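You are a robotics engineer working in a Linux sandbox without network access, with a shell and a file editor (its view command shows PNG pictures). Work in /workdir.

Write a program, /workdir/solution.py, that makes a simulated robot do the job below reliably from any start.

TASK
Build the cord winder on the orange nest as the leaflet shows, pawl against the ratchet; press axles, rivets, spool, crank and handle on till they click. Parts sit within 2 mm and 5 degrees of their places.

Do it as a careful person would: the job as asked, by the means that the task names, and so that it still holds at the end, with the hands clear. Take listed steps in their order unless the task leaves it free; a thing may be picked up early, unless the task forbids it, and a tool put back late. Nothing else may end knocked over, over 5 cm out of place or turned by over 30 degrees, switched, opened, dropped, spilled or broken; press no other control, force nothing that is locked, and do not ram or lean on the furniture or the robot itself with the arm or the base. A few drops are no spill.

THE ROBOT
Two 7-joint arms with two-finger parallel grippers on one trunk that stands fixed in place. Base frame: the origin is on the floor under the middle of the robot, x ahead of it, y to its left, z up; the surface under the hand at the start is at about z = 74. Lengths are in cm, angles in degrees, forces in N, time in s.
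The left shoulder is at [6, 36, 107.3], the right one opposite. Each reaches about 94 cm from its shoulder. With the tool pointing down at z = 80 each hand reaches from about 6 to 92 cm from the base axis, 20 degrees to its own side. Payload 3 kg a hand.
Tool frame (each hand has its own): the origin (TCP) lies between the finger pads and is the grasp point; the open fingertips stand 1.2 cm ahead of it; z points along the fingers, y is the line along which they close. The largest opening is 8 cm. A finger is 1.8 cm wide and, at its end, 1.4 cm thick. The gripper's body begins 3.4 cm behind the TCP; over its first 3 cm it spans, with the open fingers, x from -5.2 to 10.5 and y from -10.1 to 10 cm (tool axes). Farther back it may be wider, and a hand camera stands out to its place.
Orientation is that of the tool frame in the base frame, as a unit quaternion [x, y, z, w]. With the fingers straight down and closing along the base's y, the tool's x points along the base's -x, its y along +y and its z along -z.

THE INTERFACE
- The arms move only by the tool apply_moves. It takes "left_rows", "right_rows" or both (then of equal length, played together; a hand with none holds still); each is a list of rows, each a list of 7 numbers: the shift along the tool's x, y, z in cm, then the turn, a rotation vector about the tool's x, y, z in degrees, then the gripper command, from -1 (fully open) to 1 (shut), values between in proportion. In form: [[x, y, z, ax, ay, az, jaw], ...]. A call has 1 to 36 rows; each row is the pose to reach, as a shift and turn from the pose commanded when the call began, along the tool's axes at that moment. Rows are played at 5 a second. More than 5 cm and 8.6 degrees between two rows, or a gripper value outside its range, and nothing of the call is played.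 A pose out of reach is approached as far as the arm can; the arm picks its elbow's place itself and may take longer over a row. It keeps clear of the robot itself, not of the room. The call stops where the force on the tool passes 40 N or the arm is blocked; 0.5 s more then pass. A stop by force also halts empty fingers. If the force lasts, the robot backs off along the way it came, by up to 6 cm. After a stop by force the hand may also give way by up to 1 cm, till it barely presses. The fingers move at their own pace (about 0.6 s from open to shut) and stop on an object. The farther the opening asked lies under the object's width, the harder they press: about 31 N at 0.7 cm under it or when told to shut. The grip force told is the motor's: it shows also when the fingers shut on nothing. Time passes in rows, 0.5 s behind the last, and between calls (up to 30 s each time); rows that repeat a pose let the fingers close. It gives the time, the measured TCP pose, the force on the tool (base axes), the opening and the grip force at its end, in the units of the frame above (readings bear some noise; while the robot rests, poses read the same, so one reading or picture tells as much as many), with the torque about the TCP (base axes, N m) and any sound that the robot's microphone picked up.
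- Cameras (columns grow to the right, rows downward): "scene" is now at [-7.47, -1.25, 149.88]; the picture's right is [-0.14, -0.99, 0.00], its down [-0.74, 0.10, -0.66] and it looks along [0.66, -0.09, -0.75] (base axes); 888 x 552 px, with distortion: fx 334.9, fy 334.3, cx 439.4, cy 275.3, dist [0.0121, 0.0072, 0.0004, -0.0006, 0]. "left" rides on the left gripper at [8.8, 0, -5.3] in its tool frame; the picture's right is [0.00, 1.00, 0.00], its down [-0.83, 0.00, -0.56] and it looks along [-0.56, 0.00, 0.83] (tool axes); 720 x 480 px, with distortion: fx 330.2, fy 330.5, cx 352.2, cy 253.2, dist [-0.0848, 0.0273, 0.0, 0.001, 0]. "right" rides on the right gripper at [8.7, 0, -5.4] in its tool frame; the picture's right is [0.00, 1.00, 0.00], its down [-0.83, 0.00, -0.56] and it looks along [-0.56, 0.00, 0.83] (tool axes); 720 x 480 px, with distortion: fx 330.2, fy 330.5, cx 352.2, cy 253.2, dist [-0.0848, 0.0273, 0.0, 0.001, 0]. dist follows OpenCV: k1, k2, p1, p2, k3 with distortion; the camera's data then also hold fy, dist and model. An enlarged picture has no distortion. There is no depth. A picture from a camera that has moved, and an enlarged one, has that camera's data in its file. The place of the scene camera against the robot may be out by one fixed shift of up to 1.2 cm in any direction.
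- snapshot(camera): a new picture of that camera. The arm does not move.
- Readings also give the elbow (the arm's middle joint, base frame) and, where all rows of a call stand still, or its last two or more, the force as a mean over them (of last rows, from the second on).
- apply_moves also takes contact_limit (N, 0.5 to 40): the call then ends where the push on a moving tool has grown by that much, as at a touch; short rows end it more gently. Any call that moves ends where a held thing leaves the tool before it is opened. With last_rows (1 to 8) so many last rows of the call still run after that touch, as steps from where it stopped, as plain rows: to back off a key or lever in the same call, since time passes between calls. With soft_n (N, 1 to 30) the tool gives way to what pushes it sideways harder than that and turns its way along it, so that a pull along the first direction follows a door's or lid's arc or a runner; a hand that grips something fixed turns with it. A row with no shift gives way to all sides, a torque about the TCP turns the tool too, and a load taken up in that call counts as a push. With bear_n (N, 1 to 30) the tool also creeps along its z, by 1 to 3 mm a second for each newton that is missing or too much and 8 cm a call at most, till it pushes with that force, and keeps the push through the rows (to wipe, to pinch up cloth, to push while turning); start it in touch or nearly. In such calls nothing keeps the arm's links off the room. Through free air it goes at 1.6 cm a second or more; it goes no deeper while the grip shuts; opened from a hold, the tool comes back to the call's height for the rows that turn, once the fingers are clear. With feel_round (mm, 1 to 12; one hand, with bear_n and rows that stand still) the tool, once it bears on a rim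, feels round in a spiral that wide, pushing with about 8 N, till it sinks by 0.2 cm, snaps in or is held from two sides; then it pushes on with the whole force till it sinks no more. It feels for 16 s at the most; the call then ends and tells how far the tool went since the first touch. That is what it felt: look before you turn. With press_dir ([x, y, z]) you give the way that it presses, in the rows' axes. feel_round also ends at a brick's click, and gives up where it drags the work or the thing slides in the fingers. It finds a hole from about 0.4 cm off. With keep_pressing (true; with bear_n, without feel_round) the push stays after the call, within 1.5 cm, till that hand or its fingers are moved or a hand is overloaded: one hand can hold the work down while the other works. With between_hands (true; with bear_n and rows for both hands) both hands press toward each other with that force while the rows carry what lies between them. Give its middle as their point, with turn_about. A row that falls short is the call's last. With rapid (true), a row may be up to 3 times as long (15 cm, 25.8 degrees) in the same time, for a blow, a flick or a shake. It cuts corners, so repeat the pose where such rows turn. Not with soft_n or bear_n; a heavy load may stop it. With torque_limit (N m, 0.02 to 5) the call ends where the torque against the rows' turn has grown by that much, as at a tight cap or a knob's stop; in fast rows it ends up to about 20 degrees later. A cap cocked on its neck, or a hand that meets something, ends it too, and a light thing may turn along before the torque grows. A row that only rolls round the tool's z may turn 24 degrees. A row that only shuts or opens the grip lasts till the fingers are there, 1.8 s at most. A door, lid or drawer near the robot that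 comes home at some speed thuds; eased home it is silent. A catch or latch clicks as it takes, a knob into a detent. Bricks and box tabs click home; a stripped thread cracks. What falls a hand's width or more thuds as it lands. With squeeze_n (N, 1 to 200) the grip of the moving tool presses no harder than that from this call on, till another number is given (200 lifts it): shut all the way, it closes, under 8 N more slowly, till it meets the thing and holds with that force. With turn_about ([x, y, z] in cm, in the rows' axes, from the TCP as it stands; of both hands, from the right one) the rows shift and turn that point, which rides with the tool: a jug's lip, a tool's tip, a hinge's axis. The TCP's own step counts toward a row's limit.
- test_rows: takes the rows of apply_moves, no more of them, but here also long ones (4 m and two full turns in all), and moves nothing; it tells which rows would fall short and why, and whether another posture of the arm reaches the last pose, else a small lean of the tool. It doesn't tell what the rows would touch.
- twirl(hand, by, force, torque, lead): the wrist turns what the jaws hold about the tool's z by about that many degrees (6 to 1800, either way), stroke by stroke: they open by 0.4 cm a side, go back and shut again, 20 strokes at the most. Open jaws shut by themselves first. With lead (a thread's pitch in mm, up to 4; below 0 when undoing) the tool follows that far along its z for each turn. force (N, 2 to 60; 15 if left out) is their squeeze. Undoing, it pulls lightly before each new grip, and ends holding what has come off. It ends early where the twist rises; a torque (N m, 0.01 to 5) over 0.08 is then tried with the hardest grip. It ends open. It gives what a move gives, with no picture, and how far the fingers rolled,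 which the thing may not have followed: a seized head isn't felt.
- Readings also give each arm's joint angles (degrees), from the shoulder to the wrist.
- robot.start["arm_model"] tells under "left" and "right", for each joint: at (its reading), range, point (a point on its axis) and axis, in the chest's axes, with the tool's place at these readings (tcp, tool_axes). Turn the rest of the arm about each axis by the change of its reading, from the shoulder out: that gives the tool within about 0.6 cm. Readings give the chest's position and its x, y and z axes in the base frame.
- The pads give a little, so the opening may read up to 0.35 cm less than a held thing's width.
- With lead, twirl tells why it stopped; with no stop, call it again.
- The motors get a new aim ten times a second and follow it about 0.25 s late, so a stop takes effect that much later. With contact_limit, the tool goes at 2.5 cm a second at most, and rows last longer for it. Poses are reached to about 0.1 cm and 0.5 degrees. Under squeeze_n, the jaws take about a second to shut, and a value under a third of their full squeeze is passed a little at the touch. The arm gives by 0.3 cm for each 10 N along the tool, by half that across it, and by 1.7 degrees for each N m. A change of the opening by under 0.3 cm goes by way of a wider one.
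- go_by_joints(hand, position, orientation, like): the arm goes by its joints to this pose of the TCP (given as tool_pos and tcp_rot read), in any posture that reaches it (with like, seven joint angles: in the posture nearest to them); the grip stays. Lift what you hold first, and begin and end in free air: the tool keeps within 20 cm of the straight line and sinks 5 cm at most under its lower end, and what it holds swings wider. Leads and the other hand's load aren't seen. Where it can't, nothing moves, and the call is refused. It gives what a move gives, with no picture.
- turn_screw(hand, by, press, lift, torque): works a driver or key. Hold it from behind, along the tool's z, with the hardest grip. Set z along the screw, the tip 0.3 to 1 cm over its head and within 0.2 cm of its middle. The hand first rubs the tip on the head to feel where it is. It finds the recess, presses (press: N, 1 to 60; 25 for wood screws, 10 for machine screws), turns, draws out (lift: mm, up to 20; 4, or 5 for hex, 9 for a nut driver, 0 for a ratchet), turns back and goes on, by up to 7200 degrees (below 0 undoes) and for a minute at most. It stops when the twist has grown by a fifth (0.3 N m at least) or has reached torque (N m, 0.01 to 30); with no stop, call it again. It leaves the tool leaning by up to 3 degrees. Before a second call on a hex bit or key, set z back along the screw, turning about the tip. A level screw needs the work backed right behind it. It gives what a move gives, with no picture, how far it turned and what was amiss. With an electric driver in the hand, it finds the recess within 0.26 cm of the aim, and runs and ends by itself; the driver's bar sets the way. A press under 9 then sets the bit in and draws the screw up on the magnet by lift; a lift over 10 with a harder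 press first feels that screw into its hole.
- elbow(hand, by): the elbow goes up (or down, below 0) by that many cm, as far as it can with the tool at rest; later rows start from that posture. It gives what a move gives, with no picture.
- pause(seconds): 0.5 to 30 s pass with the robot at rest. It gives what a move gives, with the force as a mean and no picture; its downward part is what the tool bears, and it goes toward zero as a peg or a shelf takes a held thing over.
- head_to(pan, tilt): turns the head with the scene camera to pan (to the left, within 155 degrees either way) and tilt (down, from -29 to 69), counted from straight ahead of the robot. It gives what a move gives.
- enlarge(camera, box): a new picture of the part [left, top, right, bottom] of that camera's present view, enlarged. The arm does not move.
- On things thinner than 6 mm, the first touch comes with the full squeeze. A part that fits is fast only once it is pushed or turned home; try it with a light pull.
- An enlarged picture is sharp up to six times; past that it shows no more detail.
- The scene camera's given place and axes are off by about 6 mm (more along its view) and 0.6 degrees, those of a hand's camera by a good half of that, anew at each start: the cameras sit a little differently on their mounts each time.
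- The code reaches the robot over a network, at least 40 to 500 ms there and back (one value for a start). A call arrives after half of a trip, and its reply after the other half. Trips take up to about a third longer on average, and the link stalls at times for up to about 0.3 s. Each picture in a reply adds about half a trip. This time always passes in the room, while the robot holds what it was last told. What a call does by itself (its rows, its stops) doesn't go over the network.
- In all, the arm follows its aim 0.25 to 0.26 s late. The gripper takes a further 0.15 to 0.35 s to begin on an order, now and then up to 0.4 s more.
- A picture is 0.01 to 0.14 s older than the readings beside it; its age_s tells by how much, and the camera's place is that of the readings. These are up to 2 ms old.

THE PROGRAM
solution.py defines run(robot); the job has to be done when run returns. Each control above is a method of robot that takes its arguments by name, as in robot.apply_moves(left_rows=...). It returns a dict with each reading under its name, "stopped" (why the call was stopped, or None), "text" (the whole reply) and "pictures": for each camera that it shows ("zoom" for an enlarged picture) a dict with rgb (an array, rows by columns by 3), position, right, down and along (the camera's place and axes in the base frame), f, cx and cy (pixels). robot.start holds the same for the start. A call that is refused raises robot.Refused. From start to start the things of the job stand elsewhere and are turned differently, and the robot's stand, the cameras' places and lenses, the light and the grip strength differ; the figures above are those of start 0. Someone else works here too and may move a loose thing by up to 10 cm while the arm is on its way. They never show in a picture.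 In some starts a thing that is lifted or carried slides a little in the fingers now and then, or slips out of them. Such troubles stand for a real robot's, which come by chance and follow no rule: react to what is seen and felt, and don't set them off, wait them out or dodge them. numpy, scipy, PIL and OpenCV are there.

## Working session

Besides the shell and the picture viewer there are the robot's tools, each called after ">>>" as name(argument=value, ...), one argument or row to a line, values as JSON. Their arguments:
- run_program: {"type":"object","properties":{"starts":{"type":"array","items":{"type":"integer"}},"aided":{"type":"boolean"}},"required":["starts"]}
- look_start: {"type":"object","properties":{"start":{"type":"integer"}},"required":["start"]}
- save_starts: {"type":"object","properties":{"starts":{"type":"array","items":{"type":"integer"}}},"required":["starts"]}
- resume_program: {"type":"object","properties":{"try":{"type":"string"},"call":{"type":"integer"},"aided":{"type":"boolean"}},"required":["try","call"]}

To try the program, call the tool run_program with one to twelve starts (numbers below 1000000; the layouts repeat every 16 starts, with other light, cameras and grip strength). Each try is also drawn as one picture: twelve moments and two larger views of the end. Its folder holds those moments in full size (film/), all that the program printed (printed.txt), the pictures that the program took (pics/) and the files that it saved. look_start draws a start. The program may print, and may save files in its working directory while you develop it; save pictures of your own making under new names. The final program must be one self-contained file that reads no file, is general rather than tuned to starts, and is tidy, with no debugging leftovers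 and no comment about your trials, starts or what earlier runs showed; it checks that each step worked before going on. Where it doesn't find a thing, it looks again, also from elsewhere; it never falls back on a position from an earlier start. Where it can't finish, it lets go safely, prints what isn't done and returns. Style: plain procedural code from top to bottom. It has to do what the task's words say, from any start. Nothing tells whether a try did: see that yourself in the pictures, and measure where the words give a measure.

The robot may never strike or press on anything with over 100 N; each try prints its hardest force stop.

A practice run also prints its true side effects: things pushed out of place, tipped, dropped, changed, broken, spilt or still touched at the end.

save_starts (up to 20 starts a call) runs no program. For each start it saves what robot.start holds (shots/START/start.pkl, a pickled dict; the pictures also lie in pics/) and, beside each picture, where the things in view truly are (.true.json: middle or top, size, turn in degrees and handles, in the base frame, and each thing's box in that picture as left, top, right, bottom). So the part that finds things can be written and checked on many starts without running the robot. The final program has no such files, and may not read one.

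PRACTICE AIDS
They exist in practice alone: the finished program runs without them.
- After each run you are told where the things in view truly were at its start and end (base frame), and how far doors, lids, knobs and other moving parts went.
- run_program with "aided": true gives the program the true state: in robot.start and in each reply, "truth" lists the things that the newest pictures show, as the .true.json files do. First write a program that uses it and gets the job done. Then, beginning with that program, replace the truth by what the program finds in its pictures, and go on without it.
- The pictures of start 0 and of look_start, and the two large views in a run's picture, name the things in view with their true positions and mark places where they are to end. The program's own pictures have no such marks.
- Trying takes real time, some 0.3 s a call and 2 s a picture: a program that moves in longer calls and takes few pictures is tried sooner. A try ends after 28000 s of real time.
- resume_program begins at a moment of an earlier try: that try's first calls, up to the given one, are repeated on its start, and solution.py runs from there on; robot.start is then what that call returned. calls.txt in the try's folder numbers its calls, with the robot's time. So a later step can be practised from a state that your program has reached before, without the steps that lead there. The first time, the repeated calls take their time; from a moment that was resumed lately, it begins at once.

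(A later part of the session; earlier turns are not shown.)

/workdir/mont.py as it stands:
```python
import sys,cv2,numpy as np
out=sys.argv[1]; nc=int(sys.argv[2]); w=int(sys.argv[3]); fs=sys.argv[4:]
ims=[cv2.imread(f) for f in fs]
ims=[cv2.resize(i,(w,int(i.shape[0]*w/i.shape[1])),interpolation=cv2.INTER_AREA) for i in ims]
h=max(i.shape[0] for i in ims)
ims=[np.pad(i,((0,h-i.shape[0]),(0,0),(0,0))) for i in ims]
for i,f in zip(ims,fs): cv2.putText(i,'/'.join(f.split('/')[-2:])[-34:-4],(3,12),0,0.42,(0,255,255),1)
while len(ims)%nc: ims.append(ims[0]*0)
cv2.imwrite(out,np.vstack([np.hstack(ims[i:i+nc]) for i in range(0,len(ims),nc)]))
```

>>> run_program(
  starts=[146,147,148,149,151,152],
  aided=false,
)

```text
start 146: the program ran to its end; ended at 2219 s after 1567 calls; force stops 0; side effects: none; picture: runs/036_start146/film.png
truly, at the start (base frame, cm): white gear case middle [81.6, 10.4, 75.7], turned -80.0 degrees; clear gear cover middle [82.8, -11.1, 75.3], turned -92.0 degrees; blue drive gear middle [77.5, -28.4, 75.8], turned 3.0 degrees; green idler gear middle [47.6, -1.5, 74.6], turned 2.0 degrees; yellow ratchet gear middle [69.7, -24.9, 77.0], turned -119.0 degrees; long black pawl middle [70.0, 26.6, 75.9], turned 27.0 degrees; brass spacer middle [49.6, 5.1, 74.4], turned 135.0 degrees; brass spacer middle [52.9, -7.6, 74.4], turned 3.0 degrees; steel axle middle [50.0, 26.2, 75.7], turned 10.0 degrees; steel axle middle [57.4, 1.4, 75.7], turned -7.0 degrees; steel axle middle [56.1, 10.4, 75.7], turned 115.0 degrees; steel axle middle [79.9, 25.7, 75.7], turned -81.0 degrees; black push rivet middle [60.4, -10.8, 74.9], turned 153.0 degrees; black push rivet middle [56.4, 4.7, 74.9], turned 4.0 degrees; black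 push rivet middle [87.4, 32.8, 74.9], turned -176.0 degrees; black push rivet middle [46.4, 3.6, 74.9], turned 83.0 degrees
truly, at the end (base frame, cm): white gear case middle [63.9, 1.5, 76.9], turned -89.0 degrees; clear gear cover middle [63.9, 1.5, 77.6], turned -89.0 degrees; blue drive gear middle [63.8, 5.8, 78.2], turned 33.0 degrees; green idler gear middle [63.9, 2.7, 77.0], turned -5.0 degrees; yellow ratchet gear middle [63.9, -0.4, 78.2], turned -91.0 degrees; long black pawl middle [64.0, -2.7, 77.0], turned -92.0 degrees; brass spacer middle [63.9, 2.7, 78.1], turned 170.0 degrees; brass spacer middle [63.1, -3.2, 78.1], turned 7.0 degrees; steel axle middle [63.9, 5.9, 77.3], turned -18.0 degrees; steel axle middle [63.9, 2.7, 77.3], turned 101.0 degrees; steel axle middle [63.1, -3.1, 77.3], turned -108.0 degrees; black push rivet middle [65.9, -5.5, 78.8], turned 139.0 degrees; black push rivet middle [65.7, 8.5, 78.9], turned -73.0 degrees; black push rivet middle [62.1, -5.5, 78.9], turned -176.0 degrees; black push rivet middle [61.9, 8.4, 78.8], turned 127.0 degrees; spool of red cord middle [63.9, -0.4, 80.2], turned 150.0 degrees
Fitted the case, 0.3 mm from its place.
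Fitted the axle, 0.8 mm from its place.
Fitted the axle, 0.6 mm from its place.
Fitted the axle, 0.3 mm from its place.
Fitted the axle, 0.5 mm from its place.
Fitted the blue, 0.8 mm from its place.
Fitted the yellow, 0.6 mm from its place.
Fitted the pawl, 1.0 mm from its place.
Fitted the green, 0.7 mm from its place.
Fitted the spacer, 0.8 mm from its place.
Fitted the spacer, 0.5 mm from its place.
Fitted the cover, 0.4 mm from its place.
Fitted the rivet, 0.9 mm from its place.
Fitted the rivet, 0.3 mm from its place.
Fitted the rivet, 0.4 mm from its place.
Fitted the rivet, 0.7 mm from its place.
Fitted the crank, 0.6 mm from its place.
Fitted the spool, 0.6 mm from its place.
Fitted the handle, 0.4 mm from its place.
The crank is 0.3 degrees out of line, its handle 0.3 mm.
The cord winder is built.

start 147: the program ran to its end; ended at 2238 s after 1544 calls; force stops 0; side effects: none; picture: runs/036_start147/film.png
truly, at the start (base frame, cm): white gear case middle [75.1, 7.1, 75.7], turned -91.0 degrees; clear gear cover middle [73.1, -17.8, 75.3], turned -81.0 degrees; blue drive gear middle [49.2, -2.8, 75.8], turned -63.0 degrees; green idler gear middle [60.8, -1.8, 75.8], turned 25.0 degrees; yellow ratchet gear middle [58.1, -15.5, 76.5], turned -3.0 degrees; long black pawl middle [65.2, 20.0, 75.9], turned 102.0 degrees; brass spacer middle [57.0, -8.6, 75.6], turned -15.0 degrees; brass spacer middle [47.0, -17.0, 74.4], turned -168.0 degrees; steel axle middle [77.4, 17.4, 75.7], turned -16.0 degrees; steel axle middle [48.6, 32.9, 75.7], turned 93.0 degrees; steel axle middle [38.7, 18.3, 75.7], turned -6.0 degrees; steel axle middle [63.7, 8.2, 75.7], turned -113.0 degrees; black push rivet middle [77.7, 30.8, 74.9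], turned 31.0 degrees; black push rivet middle [71.7, 22.5, 74.9], turned -136.0 degrees; black push rivet middle [49.9, 13.2, 74.9], turned 115.0 degrees; black push rivet middle [68.5, -2.2, 74.9], turned -80.0 degrees
truly, at the end (base frame, cm): white gear case middle [59.0, -3.5, 76.9], turned -89.0 degrees; clear gear cover middle [59.0, -3.5, 77.6], turned -89.0 degrees; blue drive gear middle [58.9, 0.9, 78.2], turned -56.0 degrees; green idler gear middle [58.9, -2.3, 77.0], turned 37.0 degrees; yellow ratchet gear middle [59.0, -5.3, 78.2], turned -89.0 degrees; long black pawl middle [59.1, -7.7, 77.0], turned -88.0 degrees; brass spacer middle [58.9, -2.3, 78.1], turned 35.0 degrees; brass spacer middle [58.2, -8.1, 78.1], turned -167.0 degrees; steel axle middle [58.9, -2.3, 77.3], turned -28.0 degrees; steel axle middle [58.2, -8.1, 77.3], turned 49.0 degrees; steel axle middle [58.9, 0.9, 77.3], turned -109.0 degrees; black push rivet middle [57.2, -10.5, 78.9], turned 31.0 degrees; black push rivet middle [57.0, 3.5, 78.9], turned 180.0 degrees; black push rivet middle [61.0, -10.5, 78.9], turned 37.0 degrees; black push rivet middle [60.8, 3.5, 78.9], turned -40.0 degrees; spool of red cord middle [59.0, -5.3, 80.2], turned 43.0 degrees
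Fitted the case, 1.0 mm from its place.
Fitted the axle, 0.9 mm from its place.
Fitted the axle, 0.7 mm from its place.
Fitted the axle, 0.7 mm from its place.
Fitted the axle, 0.5 mm from its place.
Fitted the blue, 0.2 mm from its place.
Fitted the yellow, 0.4 mm from its place.
Fitted the pawl, 1.3 mm from its place.
Fitted the green, 0.7 mm from its place.
Fitted the spacer, 0.4 mm from its place.
Fitted the spacer, 0.5 mm from its place.
Fitted the cover, 0.5 mm from its place.
Fitted the rivet, 2.0 mm from its place.
Fitted the rivet, 0.3 mm from its place.
Fitted the rivet, 0.9 mm from its place.
Fitted the rivet, 0.3 mm from its place.
Fitted the crank, 1.0 mm from its place.
Fitted the spool, 0.5 mm from its place.
Fitted the handle, 0.2 mm from its place.
The crank is -2.5 degrees out of line, its handle 1.3 mm.
The crank is 0.1 degrees out of line, its handle 0.2 mm.
The cord winder is built.

start 148: the program ran to its end; ended at 2947 s after 1934 calls; force stops 0; side effects: none; picture: runs/036_start148/film.png
truly, at the start (base frame, cm): white gear case middle [86.9, 5.6, 75.7], turned 78.0 degrees; clear gear cover middle [85.9, -17.6, 75.3], turned -88.0 degrees; blue drive gear middle [60.3, -35.6, 76.4], turned -70.0 degrees; green idler gear middle [57.8, -9.2, 74.6], turned 165.0 degrees; yellow ratchet gear middle [62.8, -18.2, 76.5], turned 16.0 degrees; long black pawl middle [71.5, 25.4, 74.7], turned 167.0 degrees; brass spacer middle [69.9, 14.6, 75.6], turned -23.0 degrees; brass spacer middle [74.0, 14.9, 75.6], turned -134.0 degrees; steel axle middle [84.4, 27.8, 75.7], turned -120.0 degrees; steel axle middle [67.0, 25.4, 74.4], turned -179.0 degrees; steel axle middle [83.0, -5.9, 75.7], turned -142.0 degrees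; steel axle middle [86.4, 22.0, 75.7], turned -74.0 degrees; black push rivet middle [82.9, 22.1, 74.9], turned 13.0 degrees; black push rivet middle [58.9, 9.7, 74.9], turned -129.0 degrees; black push rivet middle [50.3, 8.7, 74.9], turned -72.0 degrees; black push rivet middle [51.0, -10.1, 74.9], turned -171.0 degrees
truly, at the end (base frame, cm): white gear case middle [69.1, -8.5, 76.9], turned -91.0 degrees; clear gear cover middle [69.1, -8.5, 77.6], turned -91.0 degrees; blue drive gear middle [69.2, -4.1, 78.2], turned -45.0 degrees; green idler gear middle [69.2, -7.3, 77.0], turned -145.0 degrees; yellow ratchet gear middle [69.1, -10.3, 78.2], turned 86.0 degrees; long black pawl middle [69.1, -12.7, 77.0], turned -89.0 degrees; brass spacer middle [69.2, -7.3, 78.1], turned 5.0 degrees; brass spacer middle [68.3, -13.1, 78.1], turned 178.0 degrees; steel axle middle [68.3, -13.1, 77.3], turned 134.0 degrees; steel axle middle [69.1, -7.3, 77.3], turned -46.0 degrees; steel axle middle [69.1, -10.3, 77.3], turned -119.0 degrees; black push rivet middle [67.1, -15.5, 78.9], turned 89.0 degrees; black push rivet middle [71.1, -1.5, 78.9], turned -141.0 degrees; black push rivet middle [67.3, -1.5, 78.9], turned -23.0 degrees; black push rivet middle [70.9, -15.5, 78.9], turned -177.0 degrees; spool of red cord middle [69.1, -10.3, 80.2], turned -107.0 degrees
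Fitted the case, 0.5 mm from its place.
Fitted the axle, 0.8 mm from its place.
Fitted the axle, 1.2 mm from its place.
Fitted the axle, 0.4 mm from its place.
Fitted the axle, 0.4 mm from its place.
While fitting the blue: the blue slipped out of the fingers.
Fitted the blue, 0.1 mm from its place.
Fitted the yellow, 0.5 mm from its place.
Fitted the pawl, 0.8 mm from its place.
Fitted the green, 0.2 mm from its place.
Fitted the spacer, 0.7 mm from its place.
Fitted the spacer, 0.7 mm from its place.
Fitted the cover, 0.5 mm from its place.
Fitted the rivet, 0.8 mm from its place.
Fitted the rivet, 1.1 mm from its place.
While fitting the rivet: the rivet slipped out of the fingers.
Fitted the rivet, 1.1 mm from its place.
While fitting the rivet: the rivet slipped out of the fingers.
Fitted the rivet, 0.5 mm from its place.
Fitted the crank, 0.5 mm from its place.
Fitted the spool, 0.2 mm from its place.
Fitted the handle, 3.5 mm from its place.
The crank is 1.7 degrees out of line, its handle 2.6 mm.
The crank is 0.8 degrees out of line, its handle 0.5 mm.
The cord winder is built.

start 149: the program ran to its end; ended at 2454 s after 1812 calls; force stops 0; side effects: none; picture: runs/036_start149/film.png
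truly, at the start (base frame, cm): white gear case middle [80.9, 21.7, 75.7], turned -87.0 degrees; clear gear cover middle [78.6, -26.5, 75.3], turned 87.0 degrees; blue drive gear middle [56.9, -9.8, 75.8], turned 113.0 degrees; green idler gear middle [52.3, -2.8, 74.6], turned 96.0 degrees; yellow ratchet gear middle [55.5, -17.6, 75.8], turned 34.0 degrees; long black pawl middle [51.6, 31.0, 74.7], turned -48.0 degrees; brass spacer middle [55.0, 13.2, 74.4], turned -119.0 degrees; brass spacer middle [64.3, 2.0, 75.6], turned -86.0 degrees; steel axle middle [51.8, 10.3, 75.7], turned -158.0 degrees; steel axle middle [72.0, 14.3, 75.7], turned 139.0 degrees; steel axle middle [71.3, 0.1, 74.4], turned 90.0 degrees; steel axle middle [80.2, 35.6, 75.7], turned -7.0 degrees; black push rivet middle [69.8, 11.3, 74.9], turned 166.0 degrees; black push rivet middle [78.8, 2.2, 74.9], turned 14.0 degrees; black push rivet middle [42.9, 16.1, 74.9], turned -163.0 degrees; black push rivet middle [64.0, 35.9, 74.9], turned 145.0 degrees
truly, at the end (base frame, cm): white gear case middle [63.9, 1.5, 76.9], turned -90.0 degrees; clear gear cover middle [63.9, 1.5, 77.6], turned -90.0 degrees; blue drive gear middle [63.9, 5.9, 78.3], turned 166.0 degrees; green idler gear middle [63.9, 2.7, 77.1], turned 80.0 degrees; yellow ratchet gear middle [63.9, -0.3, 78.2], turned 86.0 degrees; long black pawl middle [64.0, -2.7, 77.1], turned -90.0 degrees; brass spacer middle [63.9, 2.7, 78.1], turned -100.0 degrees; brass spacer middle [63.1, -3.1, 78.1], turned -92.0 degrees; steel axle middle [63.9, -0.3, 77.3], turned -172.0 degrees; steel axle middle [63.9, 2.7, 77.3], turned 159.0 degrees; steel axle middle [63.9, 5.9, 77.3], turned 169.0 degrees; steel axle middle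 [63.1, -3.1, 77.3], turned -50.0 degrees; black push rivet middle [65.8, 8.5, 78.9], turned 77.0 degrees; black push rivet middle [65.9, -5.5, 78.9], turned 0.0 degrees; black push rivet middle [62.0, 8.5, 78.9], turned -132.0 degrees; black push rivet middle [62.1, -5.5, 78.9], turned 175.0 degrees
Fitted the case, 1.2 mm from its place.
Fitted the axle, 0.6 mm from its place.
Fitted the axle, 0.6 mm from its place.
Fitted the axle, 0.5 mm from its place.
Fitted the axle, 1.1 mm from its place.
Fitted the blue, 0.3 mm from its place.
Fitted the yellow, 0.9 mm from its place.
Fitted the pawl, 0.9 mm from its place.
Fitted the green, 1.3 mm from its place.
Fitted the spacer, 0.3 mm from its place.
Fitted the spacer, 0.3 mm from its place.
Fitted the cover, 1.2 mm from its place.
Fitted the rivet, 0.9 mm from its place.
Fitted the rivet, 0.9 mm from its place.
Fitted the rivet, 0.6 mm from its place.
Fitted the rivet, 0.4 mm from its place.
Fitted the crank, 0.9 mm from its place.
Fitted the spool, 1.0 mm from its place.
While fitting the handle: the handle slipped out of the fingers.
Fitted the handle, 1.4 mm from its place.
The crank is -0.3 degrees out of line, its handle 0.7 mm.
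The cord winder is built.

start 151: the program ran to its end; ended at 2978 s after 1967 calls; force stops 0; side effects: none; picture: runs/036_start151/film.png
truly, at the start (base frame, cm): white gear case middle [76.5, 8.7, 75.7], turned -87.0 degrees; clear gear cover middle [74.4, -22.1, 75.3], turned -99.0 degrees; blue drive gear middle [57.8, -39.1, 77.0], turned -48.0 degrees; green idler gear middle [59.2, -13.7, 75.8], turned -84.0 degrees; yellow ratchet gear middle [58.8, -6.6, 77.0], turned -3.0 degrees; long black pawl middle [61.1, 25.9, 74.7], turned 95.0 degrees; brass spacer middle [44.5, 21.4, 74.4], turned 139.0 degrees; brass spacer middle [57.3, 13.4, 75.6], turned 8.0 degrees; steel axle middle [76.6, 27.2, 75.7], turned 76.0 degrees; steel axle middle [48.1, -6.4, 75.7], turned 24.0 degrees; steel axle middle [72.2, 10.8, 74.9], turned 95.0 degrees; steel axle middle [59.0, 2.4, 75.7], turned -72.0 degrees; black push rivet middle [63.2, 4.2, 74.9], turned -37.0 degrees; black push rivet middle [52.4, -3.6, 74.9], turned 107.0 degrees; black push rivet middle [48.7, -13.9, 74.9], turned 68.0 degrees; black push rivet middle [65.3, -5.2, 74.9], turned 110.0 degrees
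truly, at the end (base frame, cm): white gear case middle [58.9, -8.5, 76.9], turned -90.0 degrees; clear gear cover middle [59.0, -8.5, 77.6], turned -89.0 degrees; blue drive gear middle [58.9, -4.1, 78.2], turned 10.0 degrees; green idler gear middle [58.9, -7.3, 77.0], turned -37.0 degrees; yellow ratchet gear middle [59.0, -10.3, 78.2], turned -87.0 degrees; long black pawl middle [59.0, -12.7, 77.0], turned -88.0 degrees; brass spacer middle [58.9, -7.3, 78.1], turned 101.0 degrees; brass spacer middle [58.2, -13.1, 78.1], turned -159.0 degrees; steel axle middle [58.2, -13.1, 77.3], turned 54.0 degrees; steel axle middle [58.9, -7.3, 77.3], turned 30.0 degrees; steel axle middle [58.9, -10.3, 77.3], turned 0.0 degrees; steel axle middle [58.9, -4.1, 77.3], turned -56.0 degrees; black push rivet middle [57.0, -1.5, 78.8], turned 7.0 degrees; black push rivet middle [57.1, -15.5, 78.9], turned 34.0 degrees; black push rivet middle [60.9, -15.5, 78.8], turned 68.0 degrees; black push rivet middle [60.8, -1.5, 78.8], turned -160.0 degrees
Fitted the case, 0.7 mm from its place.
Fitted the axle, 1.9 mm from its place.
Fitted the axle, 0.8 mm from its place.
Fitted the axle, 0.8 mm from its place.
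Fitted the axle, 0.6 mm from its place.
Fitted the blue, 0.5 mm from its place.
Fitted the yellow, 1.1 mm from its place.
Fitted the pawl, 1.3 mm from its place.
Fitted the green, 0.6 mm from its place.
While fitting the spacer: the spacer slipped out of the fingers.
Fitted the spacer, 0.8 mm from its place.
Fitted the spacer, 0.7 mm from its place.
Fitted the cover, 0.3 mm from its place.
Fitted the rivet, 0.5 mm from its place.
Fitted the rivet, 0.8 mm from its place.
While fitting the rivet: the rivet slipped out of the fingers.
Fitted the rivet, 1.5 mm from its place.
Fitted the rivet, 0.1 mm from its place.
Fitted the crank, 0.4 mm from its place.
Fitted the spool, 0.4 mm from its place.
Fitted the handle, 0.4 mm from its place.
The crank is 0.5 degrees out of line, its handle 0.4 mm.
The cord winder is built.

start 152: the program ran to its end; ended at 2348 s after 1545 calls; force stops 0; side effects: none; picture: runs/036_start152/film.png
truly, at the start (base frame, cm): white gear case middle [81.0, 6.5, 75.7], turned -90.0 degrees; clear gear cover middle [80.9, -13.4, 75.3], turned -97.0 degrees; blue drive gear middle [61.3, -5.6, 77.0], turned -45.0 degrees; green idler gear middle [85.4, -39.8, 74.6], turned -21.0 degrees; yellow ratchet gear middle [73.4, -11.6, 75.8], turned 4.0 degrees; long black pawl middle [69.0, 16.8, 75.9], turned -56.0 degrees; brass spacer middle [82.2, 26.6, 74.4], turned -180.0 degrees; brass spacer middle [57.0, 7.3, 74.4], turned -120.0 degrees; steel axle middle [51.5, 7.2, 75.7], turned -155.0 degrees; steel axle middle [64.4, -15.3, 74.8], turned -134.0 degrees; steel axle middle [86.6, 22.3, 75.7], turned 109.0 degrees; steel axle middle [50.5, -12.4, 75.7], turned -142.0 degrees; black push rivet middle [69.8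, 7.2, 74.9], turned 12.0 degrees; black push rivet middle [76.3, 23.7, 74.9], turned -39.0 degrees; black push rivet middle [50.2, 1.7, 74.9], turned -25.0 degrees; black push rivet middle [60.0, 29.5, 74.9], turned 53.0 degrees
truly, at the end (base frame, cm): white gear case middle [64.0, -3.5, 76.9], turned -90.0 degrees; clear gear cover middle [63.9, -3.5, 77.6], turned -89.0 degrees; blue drive gear middle [63.9, 0.8, 78.3], turned -31.0 degrees; green idler gear middle [63.9, -2.3, 77.0], turned 63.0 degrees; yellow ratchet gear middle [64.0, -5.3, 78.2], turned 91.0 degrees; long black pawl middle [64.0, -7.7, 77.0], turned -88.0 degrees; brass spacer middle [63.2, -8.2, 78.1], turned -179.0 degrees; brass spacer middle [64.0, -2.3, 78.1], turned -134.0 degrees; steel axle middle [63.9, 0.9, 77.3], turned -168.0 degrees; steel axle middle [64.0, -2.3, 77.3], turned -149.0 degrees; steel axle middle [63.2, -8.1, 77.3], turned 35.0 degrees; black push rivet middle [65.8, 3.5, 78.9], turned 61.0 degrees; black push rivet middle [62.0, 3.5, 78.9], turned -88.0 degrees; black push rivet middle [65.9, -10.5, 78.8], turned -35.0 degrees; black push rivet middle [62.1, -10.5, 78.8], turned 2.0 degrees; spool of red cord middle [64.0, -5.3, 80.2], turned 148.0 degrees
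Fitted the case, 0.7 mm from its place.
Fitted the axle, 0.9 mm from its place.
Fitted the axle, 0.7 mm from its place.
Fitted the axle, 0.6 mm from its place.
Fitted the axle, 0.6 mm from its place.
Fitted the blue, 0.9 mm from its place.
Fitted the yellow, 0.7 mm from its place.
Fitted the pawl, 1.1 mm from its place.
Fitted the green, 0.6 mm from its place.
Fitted the spacer, 0.8 mm from its place.
Fitted the spacer, 0.6 mm from its place.
Fitted the cover, 0.6 mm from its place.
Fitted the rivet, 0.4 mm from its place.
Fitted the rivet, 1.3 mm from its place.
Fitted the rivet, 1.1 mm from its place.
Fitted the rivet, 0.3 mm from its place.
Fitted the crank, 1.1 mm from its place.
Fitted the spool, 0.2 mm from its place.
Fitted the handle, 2.0 mm from its place.
The crank is -1.1 degrees out of line, its handle 2.0 mm.
The crank is 0.8 degrees out of line, its handle 1.5 mm.
The cord winder is built.
```

```bash
cd /workdir; timeout 200 python3 endchk.py 36; timeout 120 python3 mont.py pics/a.png 3 520 $(for s in 146 147 148 149 151 152; do ls runs/036_start$s/pics/*zoom.png | sort -t/ -k4 -n | tail -1; done)
```

```text
146 screws 8 case [ 0.03 -0.1 ] 0.5 rivet dz [-0.01 -0.02 -0.01  0.01] spool [ 0.02 -0.04 -0.03] handle r 2.87 dz -0.02 crank 0.5 deg (crisp 0.97)
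147 screws 7 case [ 0.04 -0.03] 0.8 rivet dz [-0.01 -0.01  0.    0.02] spool [-0.06  0.01 -0.02] handle r 2.88 dz -0.03 crank -0.3 deg (crisp 0.95)
148 screws 7 case [0.04 0.12] -0.8 rivet dz [-0.01  0.08 -0.01  0.  ] spool [ 0.01  0.02 -0.03] handle r 2.85 dz -0.02 crank 0.7 deg (crisp 0.96)
149 screws 8 case [-0.   -0.04] 0.1 rivet dz [ 0.    0.01  0.01 -0.  ] spool [-0.06 -0.06  0.01] handle r 2.90 dz -0.00 crank -1.4 deg (crisp 0.93)
151 screws 6 case [ 0.02 -0.07] 0.4 rivet dz [-0.01 -0.01  0.02  0.  ] spool [-0.02  0.01 -0.03] handle r 2.88 dz -0.04 crank 0.5 deg (crisp 0.95)
152 screws 7 case [ 0.04 -0.03] 0.3 rivet dz [-0.01 -0.01 -0.   -0.01] spool [-0.02 -0.02 -0.01] handle r 3.01 dz -0.11 crank 1.1 deg (crisp 0.96)
```

View /workdir/pics/a.png

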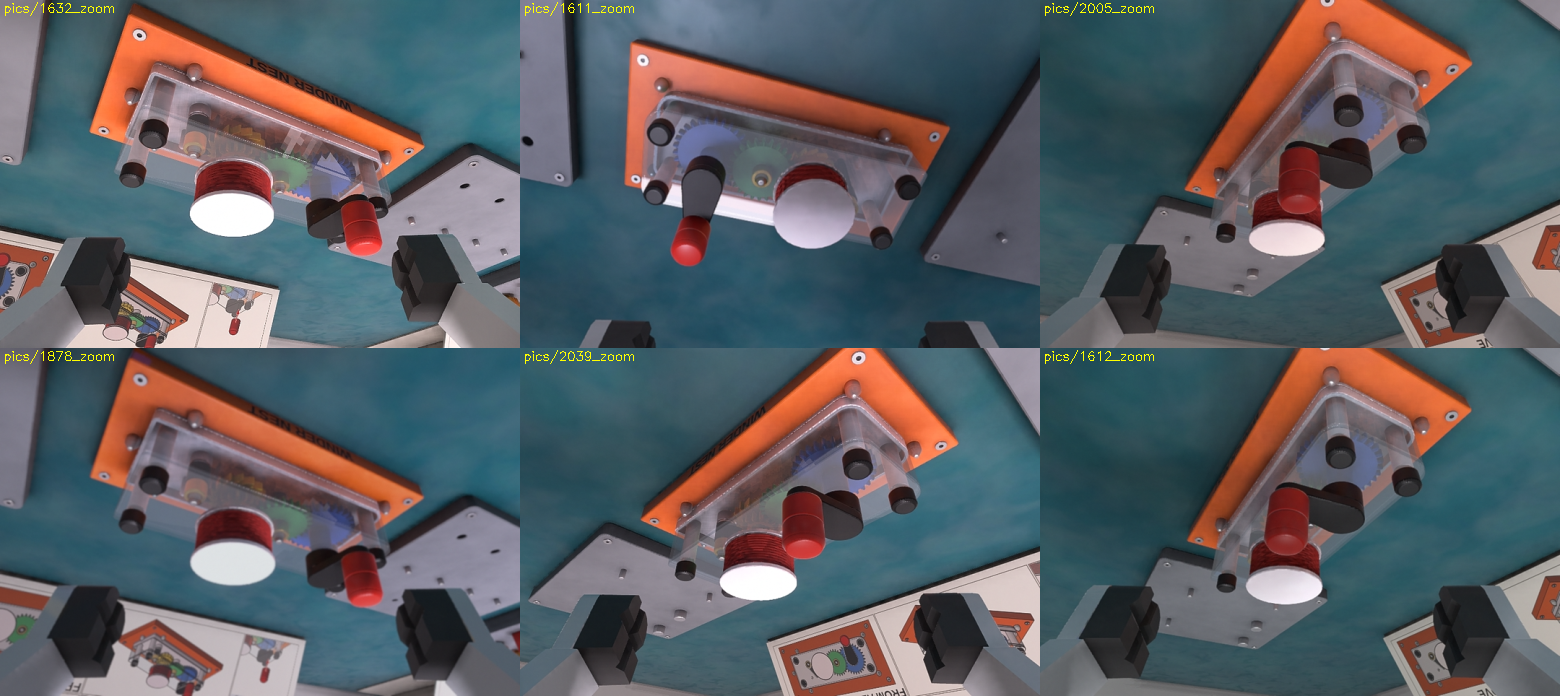

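>>> run_program(
  starts=[153,154,156,157,158,159],
  aided=false,
)

```text
start 153: the program ran to its end; ended at 2821 s after 1667 calls; force stops 0; side effects: none; picture: runs/037_start153/film.png
truly, at the start (base frame, cm): white gear case middle [81.0, 1.5, 75.7], turned -90.0 degrees; clear gear cover middle [80.2, -16.2, 75.3], turned -88.0 degrees; blue drive gear middle [68.3, -22.3, 77.0], turned -88.0 degrees; green idler gear middle [53.1, -23.1, 74.6], turned -80.0 degrees; yellow ratchet gear middle [64.9, -4.0, 77.0], turned 78.0 degrees; long black pawl middle [67.9, 13.1, 75.9], turned 170.0 degrees; brass spacer middle [69.9, -10.2, 74.4], turned -130.0 degrees; brass spacer middle [73.9, -5.2, 74.4], turned -148.0 degrees; steel axle middle [77.3, 14.8, 75.7], turned 91.0 degrees; steel axle middle [43.0, 6.7, 75.7], turned 41.0 degrees; steel axle middle [67.4, 3.2, 74.4], turned 0.0 degrees; steel axle middle [73.8, -8.4, 75.7], turned 128.0 degrees; black push rivet middle [55.6, 27.4, 74.9], turned 152.0 degrees; black push rivet middle [52.1, 12.4, 74.9], turned 114.0 degrees; black push rivet middle [61.0, 2.2, 74.9], turned -166.0 degrees; black push rivet middle [79.8, 18.1, 74.9], turned -100.0 degrees
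truly, at the end (base frame, cm): white gear case middle [64.0, -8.4, 76.9], turned -90.0 degrees; clear gear cover middle [64.0, -8.4, 77.6], turned -90.0 degrees; blue drive gear middle [63.9, -4.1, 78.2], turned -49.0 degrees; green idler gear middle [63.9, -7.2, 77.0], turned -44.0 degrees; yellow ratchet gear middle [64.0, -10.3, 78.2], turned -92.0 degrees; long black pawl middle [64.1, -12.6, 77.0], turned -89.0 degrees; brass spacer middle [63.9, -7.2, 78.1], turned -8.0 degrees; brass spacer middle [63.2, -13.0, 78.1], turned 133.0 degrees; steel axle middle [63.2, -13.0, 77.3], turned 76.0 degrees; steel axle middle [63.9, -4.0, 77.3], turned 75.0 degrees; steel axle middle [64.0, -7.2, 77.3], turned 109.0 degrees; black push rivet middle [62.1, -15.4, 78.9], turned 17.0 degrees; black push rivet middle [65.9, -15.4, 78.9], turned 41.0 degrees; black push rivet middle [65.9, -1.4, 78.9], turned 136.0 degrees; black push rivet middle [62.1, -1.4, 78.9], turned -86.0 degrees; spool of red cord middle [64.0, -10.3, 80.2], turned -117.0 degrees
Fitted the case, 0.9 mm from its place.
Fitted the axle, 0.7 mm from its place.
Fitted the axle, 1.4 mm from its place.
Fitted the axle, 0.9 mm from its place.
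Fitted the axle, 0.8 mm from its place.
Fitted the blue, 0.8 mm from its place.
Fitted the yellow, 0.4 mm from its place.
Fitted the pawl, 1.0 mm from its place.
Fitted the green, 0.2 mm from its place.
Fitted the spacer, 0.6 mm from its place.
Fitted the spacer, 1.1 mm from its place.
Fitted the cover, 0.6 mm from its place.
Fitted the rivet, 1.3 mm from its place.
Fitted the rivet, 0.4 mm from its place.
Fitted the rivet, 0.4 mm from its place.
Fitted the rivet, 0.7 mm from its place.
Fitted the crank, 0.4 mm from its place.
Fitted the spool, 0.4 mm from its place.
Fitted the handle, 1.0 mm from its place.
The crank is 0.7 degrees out of line, its handle 0.8 mm.
The cord winder is built.

start 154: the program ran to its end; ended at 2659 s after 1774 calls; force stops 0; side effects: none; picture: runs/037_start154/film.png
truly, at the start (base frame, cm): white gear case middle [80.9, 12.0, 75.7], turned -90.0 degrees; clear gear cover middle [79.8, -12.4, 75.3], turned 81.0 degrees; blue drive gear middle [69.4, -33.0, 75.8], turned 54.0 degrees; green idler gear middle [69.7, 7.7, 75.3], turned -80.0 degrees; yellow ratchet gear middle [64.5, -3.6, 77.0], turned -31.0 degrees; long black pawl middle [49.0, 15.9, 74.7], turned 169.0 degrees; brass spacer middle [63.1, 4.1, 75.6], turned 136.0 degrees; brass spacer middle [74.2, 7.7, 74.4], turned 117.0 degrees; steel axle middle [53.9, 8.9, 75.7], turned -173.0 degrees; steel axle middle [75.3, 35.5, 75.7], turned 60.0 degrees; steel axle middle [51.4, -0.2, 75.7], turned -152.0 degrees; steel axle middle [63.0, 14.2, 75.7], turned -150.0 degrees; black push rivet middle [55.6, 18.7, 74.9], turned 69.0 degrees; black push rivet middle [76.3, 18.1, 74.6], turned 94.0 degrees; black push rivet middle [56.2,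 -2.6, 74.9], turned -2.0 degrees; black push rivet middle [76.4, 28.4, 74.9], turned -162.0 degrees
truly, at the end (base frame, cm): white gear case middle [63.9, 1.5, 76.9], turned -90.0 degrees; clear gear cover middle [63.9, 1.5, 77.6], turned -90.0 degrees; blue drive gear middle [63.9, 5.9, 78.2], turned 117.0 degrees; green idler gear middle [63.9, 2.7, 77.0], turned -128.0 degrees; yellow ratchet gear middle [64.0, -0.3, 78.2], turned -92.0 degrees; long black pawl middle [64.0, -2.6, 77.0], turned -89.0 degrees; brass spacer middle [63.1, -3.1, 78.1], turned 49.0 degrees; brass spacer middle [63.9, 2.7, 78.1], turned 92.0 degrees; steel axle middle [63.9, 2.7, 77.3], turned 166.0 degrees; steel axle middle [63.2, -3.1, 77.3], turned 59.0 degrees; steel axle middle [63.9, -0.3, 77.3], turned 178.0 degrees; steel axle middle [63.9, 5.9, 77.3], turned -180.0 degrees; black push rivet middle [65.8, 8.5, 78.9], turned -22.0 degrees; black push rivet middle [62.0, 8.5, 78.8], turned 120.0 degrees; black push rivet middle [65.9, -5.5, 78.9], turned -133.0 degrees; black push rivet middle [62.1, -5.5, 78.9], turned 152.0 degrees
Fitted the case, 0.8 mm from its place.
Fitted the axle, 1.1 mm from its place.
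Fitted the axle, 1.2 mm from its place.
Fitted the axle, 0.8 mm from its place.
Fitted the axle, 0.8 mm from its place.
Fitted the blue, 1.2 mm from its place.
Fitted the yellow, 0.7 mm from its place.
Fitted the pawl, 1.2 mm from its place.
Fitted the green, 0.5 mm from its place.
Fitted the spacer, 1.3 mm from its place.
Fitted the spacer, 0.7 mm from its place.
Fitted the cover, 0.8 mm from its place.
Fitted the rivet, 1.0 mm from its place.
Fitted the rivet, 0.9 mm from its place.
Fitted the rivet, 1.6 mm from its place.
Fitted the rivet, 0.4 mm from its place.
Fitted the crank, 0.8 mm from its place.
Fitted the spool, 0.8 mm from its place.
Fitted the handle, 0.3 mm from its place.
The crank is 2.2 degrees out of line, its handle 1.2 mm.
The crank is 0.5 degrees out of line, its handle 0.4 mm.
The cord winder is built.

start 156: the program ran to its end; ended at 1578 s after 957 calls; force stops 0; side effects: none; picture: runs/037_start156/film.png
truly, at the start (base frame, cm): white gear case middle [75.9, 13.5, 75.7], turned -83.0 degrees; clear gear cover middle [76.4, -6.5, 75.3], turned -73.0 degrees; blue drive gear middle [77.3, -25.9, 75.8], turned -39.0 degrees; green idler gear middle [58.8, -2.8, 75.8], turned 106.0 degrees; yellow ratchet gear middle [51.3, -14.2, 76.4], turned -26.0 degrees; long black pawl middle [64.1, 21.1, 75.9], turned 138.0 degrees; brass spacer middle [41.3, 30.9, 74.4], turned -119.0 degrees; brass spacer middle [54.1, 13.6, 74.4], turned 83.0 degrees; steel axle middle [76.2, 25.8, 75.7], turned -37.0 degrees; steel axle middle [67.5, -0.8, 75.7], turned -142.0 degrees; steel axle middle [49.6, 1.4, 75.7], turned -12.0 degrees; steel axle middle [64.4, 3.7, 75.7], turned -171.0 degrees; black push rivet middle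 [85.5, 26.2, 74.9], turned 126.0 degrees; black push rivet middle [39.7, 23.6, 74.9], turned 68.0 degrees; black push rivet middle [69.2, 8.9, 74.9], turned 36.0 degrees; black push rivet middle [41.3, 17.7, 74.9], turned -146.0 degrees
truly, at the end (base frame, cm): white gear case middle [58.9, 1.5, 76.9], turned -90.0 degrees; clear gear cover middle [76.4, -6.5, 75.3], turned -73.0 degrees; blue drive gear middle [77.3, -25.9, 75.8], turned -39.0 degrees; green idler gear middle [41.5, -0.8, 74.6], turned -169.0 degrees; yellow ratchet gear middle [51.3, -14.2, 76.4], turned -26.0 degrees; long black pawl middle [64.1, 21.1, 75.9], turned 138.0 degrees; brass spacer middle [41.3, 30.9, 74.4], turned -119.0 degrees; brass spacer middle [54.1, 13.6, 74.4], turned 83.0 degrees; steel axle middle [67.3, 16.5, 75.7], turned -71.0 degrees; steel axle middle [58.9, 2.8, 77.3], turned -145.0 degrees; steel axle middle [58.9, -0.3, 77.3], turned -13.0 degrees; steel axle middle [58.9, 5.9, 77.3], turned 112.0 degrees; black push rivet middle [85.5, 26.2, 74.9], turned 126.0 degrees; black push rivet middle [39.7, 23.6, 74.9], turned 68.0 degrees; black push rivet middle [69.2, 8.9, 74.9], turned 36.0 degrees; black push rivet middle [41.3, 17.7, 74.9], turned -146.0 degrees
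While fitting the case: the green slipped out of the fingers.
Fitted the case, 0.8 mm from its place.
Fitted the axle, 1.9 mm from its place.
Fitted the axle, 1.0 mm from its place.
Fitted the axle, 0.7 mm from its place.
While fitting the axle: the axle slipped out of the fingers.
Stopped: the axle slipped out of the fingers. Not done: axle, blue, yellow, pawl, green, spacer, spacer, cover, rivet, rivet, rivet, rivet, crank, spool, handle.

start 157: the program ran to its end; ended at 3373 s after 1949 calls; force stops 0; side effects: none; picture: runs/037_start157/film.png
truly, at the start (base frame, cm): white gear case middle [84.9, 15.7, 75.7], turned 78.0 degrees; clear gear cover middle [87.5, -13.9, 75.3], turned -86.0 degrees; blue drive gear middle [59.5, -1.9, 75.8], turned 1.0 degrees; green idler gear middle [67.9, -8.3, 75.8], turned 20.0 degrees; yellow ratchet gear middle [76.1, -41.6, 75.8], turned 65.0 degrees; long black pawl middle [50.8, 12.8, 74.7], turned -38.0 degrees; brass spacer middle [74.3, 23.6, 75.6], turned 164.0 degrees; brass spacer middle [73.0, 28.5, 74.6], turned 0.0 degrees; steel axle middle [60.9, 18.7, 75.7], turned 48.0 degrees; steel axle middle [76.4, -7.5, 75.7], turned 101.0 degrees; steel axle middle [80.5, -4.7, 75.7], turned 149.0 degrees; steel axle middle [67.0, 31.7, 75.7], turned -130.0 degrees; black push rivet middle [80.6, -8.1, 74.9], turned -54.0 degrees; black push rivet middle [55.5, 32.5, 74.9], turned 80.0 degrees; black push rivet middle [58.8, -16.4, 74.9], turned 123.0 degrees; black push rivet middle [70.5, 9.1, 74.9], turned 97.0 degrees
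truly, at the end (base frame, cm): white gear case middle [68.9, -3.5, 76.9], turned -90.0 degrees; clear gear cover middle [68.9, -3.5, 77.6], turned -90.0 degrees; blue drive gear middle [68.9, 0.9, 78.2], turned 40.0 degrees; green idler gear middle [68.9, -2.3, 77.0], turned 123.0 degrees; yellow ratchet gear middle [69.0, -5.3, 78.2], turned 85.0 degrees; long black pawl middle [68.9, -7.6, 77.0], turned -88.0 degrees; brass spacer middle [68.9, -2.3, 78.1], turned 78.0 degrees; brass spacer middle [68.1, -8.1, 78.1], turned -18.0 degrees; steel axle middle [69.0, -5.3, 77.3], turned -45.0 degrees; steel axle middle [68.9, 0.9, 77.3], turned 175.0 degrees; steel axle middle [68.9, -2.3, 77.3], turned 132.0 degrees; steel axle middle [68.2, -8.1, 77.3], turned -162.0 degrees; black push rivet middle [70.9, -10.5, 78.9], turned -86.0 degrees; black push rivet middle [67.1, -10.5, 78.9], turned -4.0 degrees; black push rivet middle [67.0, 3.5, 78.8], turned 141.0 degrees; black push rivet middle [70.8, 3.5, 78.9], turned 100.0 degrees
Fitted the case, 0.8 mm from its place.
Fitted the axle, 1.1 mm from its place.
Fitted the axle, 0.9 mm from its place.
Fitted the axle, 0.7 mm from its place.
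Fitted the axle, 0.6 mm from its place.
Fitted the blue, 1.0 mm from its place.
Fitted the yellow, 0.9 mm from its place.
Fitted the pawl, 1.3 mm from its place.
Fitted the green, 0.8 mm from its place.
Fitted the spacer, 0.6 mm from its place.
Fitted the spacer, 1.1 mm from its place.
Fitted the cover, 1.1 mm from its place.
Fitted the rivet, 0.7 mm from its place.
Fitted the rivet, 0.5 mm from its place.
Fitted the rivet, 1.5 mm from its place.
Fitted the rivet, 1.0 mm from its place.
Fitted the crank, 0.5 mm from its place.
Fitted the spool, 0.6 mm from its place.
Fitted the handle, 1.0 mm from its place.
The crank is -0.8 degrees out of line, its handle 0.5 mm.
The cord winder is built.

start 158: the program ran to its end; ended at 2619 s after 1602 calls; force stops 0; side effects: none; picture: runs/037_start158/film.png
truly, at the start (base frame, cm): white gear case middle [77.1, 10.7, 75.7], turned -90.0 degrees; clear gear cover middle [76.0, -13.0, 75.3], turned -100.0 degrees; blue drive gear middle [58.2, 4.4, 77.0], turned 139.0 degrees; green idler gear middle [63.8, 19.4, 75.8], turned -151.0 degrees; yellow ratchet gear middle [49.6, -2.9, 75.8], turned -169.0 degrees; long black pawl middle [56.6, 24.4, 75.9], turned -158.0 degrees; brass spacer middle [59.8, 28.7, 75.6], turned -146.0 degrees; brass spacer middle [51.3, 12.0, 74.4], turned 95.0 degrees; steel axle middle [73.3, 33.0, 75.7], turned -101.0 degrees; steel axle middle [72.4, 21.8, 74.4], turned 69.0 degrees; steel axle middle [39.6, 3.9, 75.7], turned -154.0 degrees; steel axle middle [66.3, 12.5, 75.7], turned -45.0 degrees; black push rivet middle [60.9, 13.3, 74.9], turned 87.0 degrees; black push rivet middle [52.5, 6.8, 74.9], turned 11.0 degrees; black push rivet middle [66.7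, 36.4, 74.9], turned -16.0 degrees; black push rivet middle [70.3, 10.3, 74.9], turned -146.0 degrees
truly, at the end (base frame, cm): white gear case middle [59.0, 1.5, 76.9], turned -90.0 degrees; clear gear cover middle [59.0, 1.5, 77.6], turned -90.0 degrees; blue drive gear middle [58.9, 5.9, 78.2], turned 131.0 degrees; green idler gear middle [58.9, 2.7, 77.0], turned 133.0 degrees; yellow ratchet gear middle [58.9, -0.3, 78.2], turned -91.0 degrees; long black pawl middle [59.0, -2.7, 77.0], turned -89.0 degrees; brass spacer middle [58.2, -3.1, 78.1], turned -117.0 degrees; brass spacer middle [58.9, 2.7, 78.1], turned 66.0 degrees; steel axle middle [58.2, -3.1, 77.3], turned -139.0 degrees; steel axle middle [59.0, -0.3, 77.3], turned 60.0 degrees; steel axle middle [59.0, 2.7, 77.3], turned -155.0 degrees; steel axle middle [59.0, 5.9, 77.3], turned -33.0 degrees; black push rivet middle [60.9, 8.5, 78.8], turned 86.0 degrees; black push rivet middle [60.9, -5.5, 78.9], turned -34.0 degrees; black push rivet middle [57.1, -5.5, 78.9], turned -76.0 degrees; black push rivet middle [57.1, 8.5, 78.9], turned -147.0 degrees
Fitted the case, 0.5 mm from its place.
Fitted the axle, 0.7 mm from its place.
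Fitted the axle, 0.8 mm from its place.
Fitted the axle, 1.0 mm from its place.
Fitted the axle, 0.9 mm from its place.
Fitted the blue, 0.5 mm from its place.
Fitted the yellow, 0.8 mm from its place.
Fitted the pawl, 1.0 mm from its place.
Fitted the green, 0.3 mm from its place.
Fitted the spacer, 0.4 mm from its place.
Fitted the spacer, 1.0 mm from its place.
Fitted the cover, 0.4 mm from its place.
Fitted the rivet, 0.7 mm from its place.
Fitted the rivet, 0.3 mm from its place.
Fitted the rivet, 0.2 mm from its place.
Fitted the rivet, 1.1 mm from its place.
Fitted the crank, 0.6 mm from its place.
Fitted the spool, 1.1 mm from its place.
Fitted the handle, 0.8 mm from its place.
The crank is -1.9 degrees out of line, its handle 1.1 mm.
The cord winder is built.

start 159: the program ran to its end; ended at 2640 s after 1625 calls; force stops 1, the hardest at 40 N; side effects: none; picture: runs/037_start159/film.png
truly, at the start (base frame, cm): white gear case middle [74.1, 15.8, 75.7], turned 87.0 degrees; clear gear cover middle [76.0, -8.5, 75.3], turned -90.0 degrees; blue drive gear middle [72.0, -32.6, 75.8], turned -180.0 degrees; green idler gear middle [73.2, -25.8, 74.6], turned 65.0 degrees; yellow ratchet gear middle [59.2, -17.6, 77.0], turned 87.0 degrees; long black pawl middle [62.7, 22.6, 75.9], turned 56.0 degrees; brass spacer middle [53.6, 10.5, 74.6], turned 90.0 degrees; brass spacer middle [74.7, 34.2, 74.4], turned -35.0 degrees; steel axle middle [85.3, 25.6, 75.7], turned 53.0 degrees; steel axle middle [49.2, 8.0, 75.7], turned 110.0 degrees; steel axle middle [58.0, 13.8, 75.7], turned 105.0 degrees; steel axle middle [73.6, 30.6, 75.7], turned 46.0 degrees; black push rivet middle [44.0, 34.9, 74.9], turned -57.0 degrees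; black push rivet middle [45.7, 8.9, 74.9], turned 179.0 degrees; black push rivet middle [41.9, 13.4, 74.9], turned -178.0 degrees; black push rivet middle [41.5, -10.4, 74.9], turned 5.0 degrees
truly, at the end (base frame, cm): white gear case middle [59.0, 1.5, 76.9], turned -90.0 degrees; clear gear cover middle [59.0, 1.5, 77.6], turned -90.0 degrees; blue drive gear middle [58.9, 6.0, 78.2], turned -178.0 degrees; green idler gear middle [59.0, 2.7, 77.0], turned 132.0 degrees; yellow ratchet gear middle [59.0, -0.2, 78.2], turned 88.0 degrees; long black pawl middle [59.1, -2.7, 77.0], turned -90.0 degrees; brass spacer middle [59.0, 2.8, 78.1], turned 156.0 degrees; brass spacer middle [58.2, -3.1, 78.1], turned -17.0 degrees; steel axle middle [58.2, -3.1, 77.3], turned -20.0 degrees; steel axle middle [59.0, 2.8, 77.3], turned 93.0 degrees; steel axle middle [58.9, 5.9, 77.3], turned 90.0 degrees; steel axle middle [59.0, -0.3, 77.3], turned 1.0 degrees; black push rivet middle [57.1, -5.5, 78.9], turned -147.0 degrees; black push rivet middle [60.9, 8.5, 78.9], turned 164.0 degrees; black push rivet middle [57.1, 8.5, 78.9], turned -151.0 degrees; black push rivet middle [60.9, -5.4, 78.9], turned 4.0 degrees
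Fitted the case, 0.7 mm from its place.
Fitted the axle, 1.1 mm from its place.
Fitted the axle, 0.8 mm from its place.
Fitted the axle, 0.5 mm from its place.
Fitted the axle, 0.5 mm from its place.
Fitted the blue, 1.5 mm from its place.
Fitted the yellow, 0.8 mm from its place.
Fitted the pawl, 1.3 mm from its place.
Fitted the green, 0.2 mm from its place.
A hand met something hard at 1386 s.
Fitted the spacer, 0.4 mm from its place.
Fitted the spacer, 0.4 mm from its place.
Fitted the cover, 0.6 mm from its place.
Fitted the rivet, 1.3 mm from its place.
Fitted the rivet, 0.5 mm from its place.
Fitted the rivet, 0.6 mm from its place.
Fitted the rivet, 0.8 mm from its place.
Fitted the crank, 0.2 mm from its place.
Fitted the spool, 0.8 mm from its place.
Fitted the handle, 1.2 mm from its place.
The crank is 0.4 degrees out of line, its handle 0.9 mm.
The cord winder is built.
```

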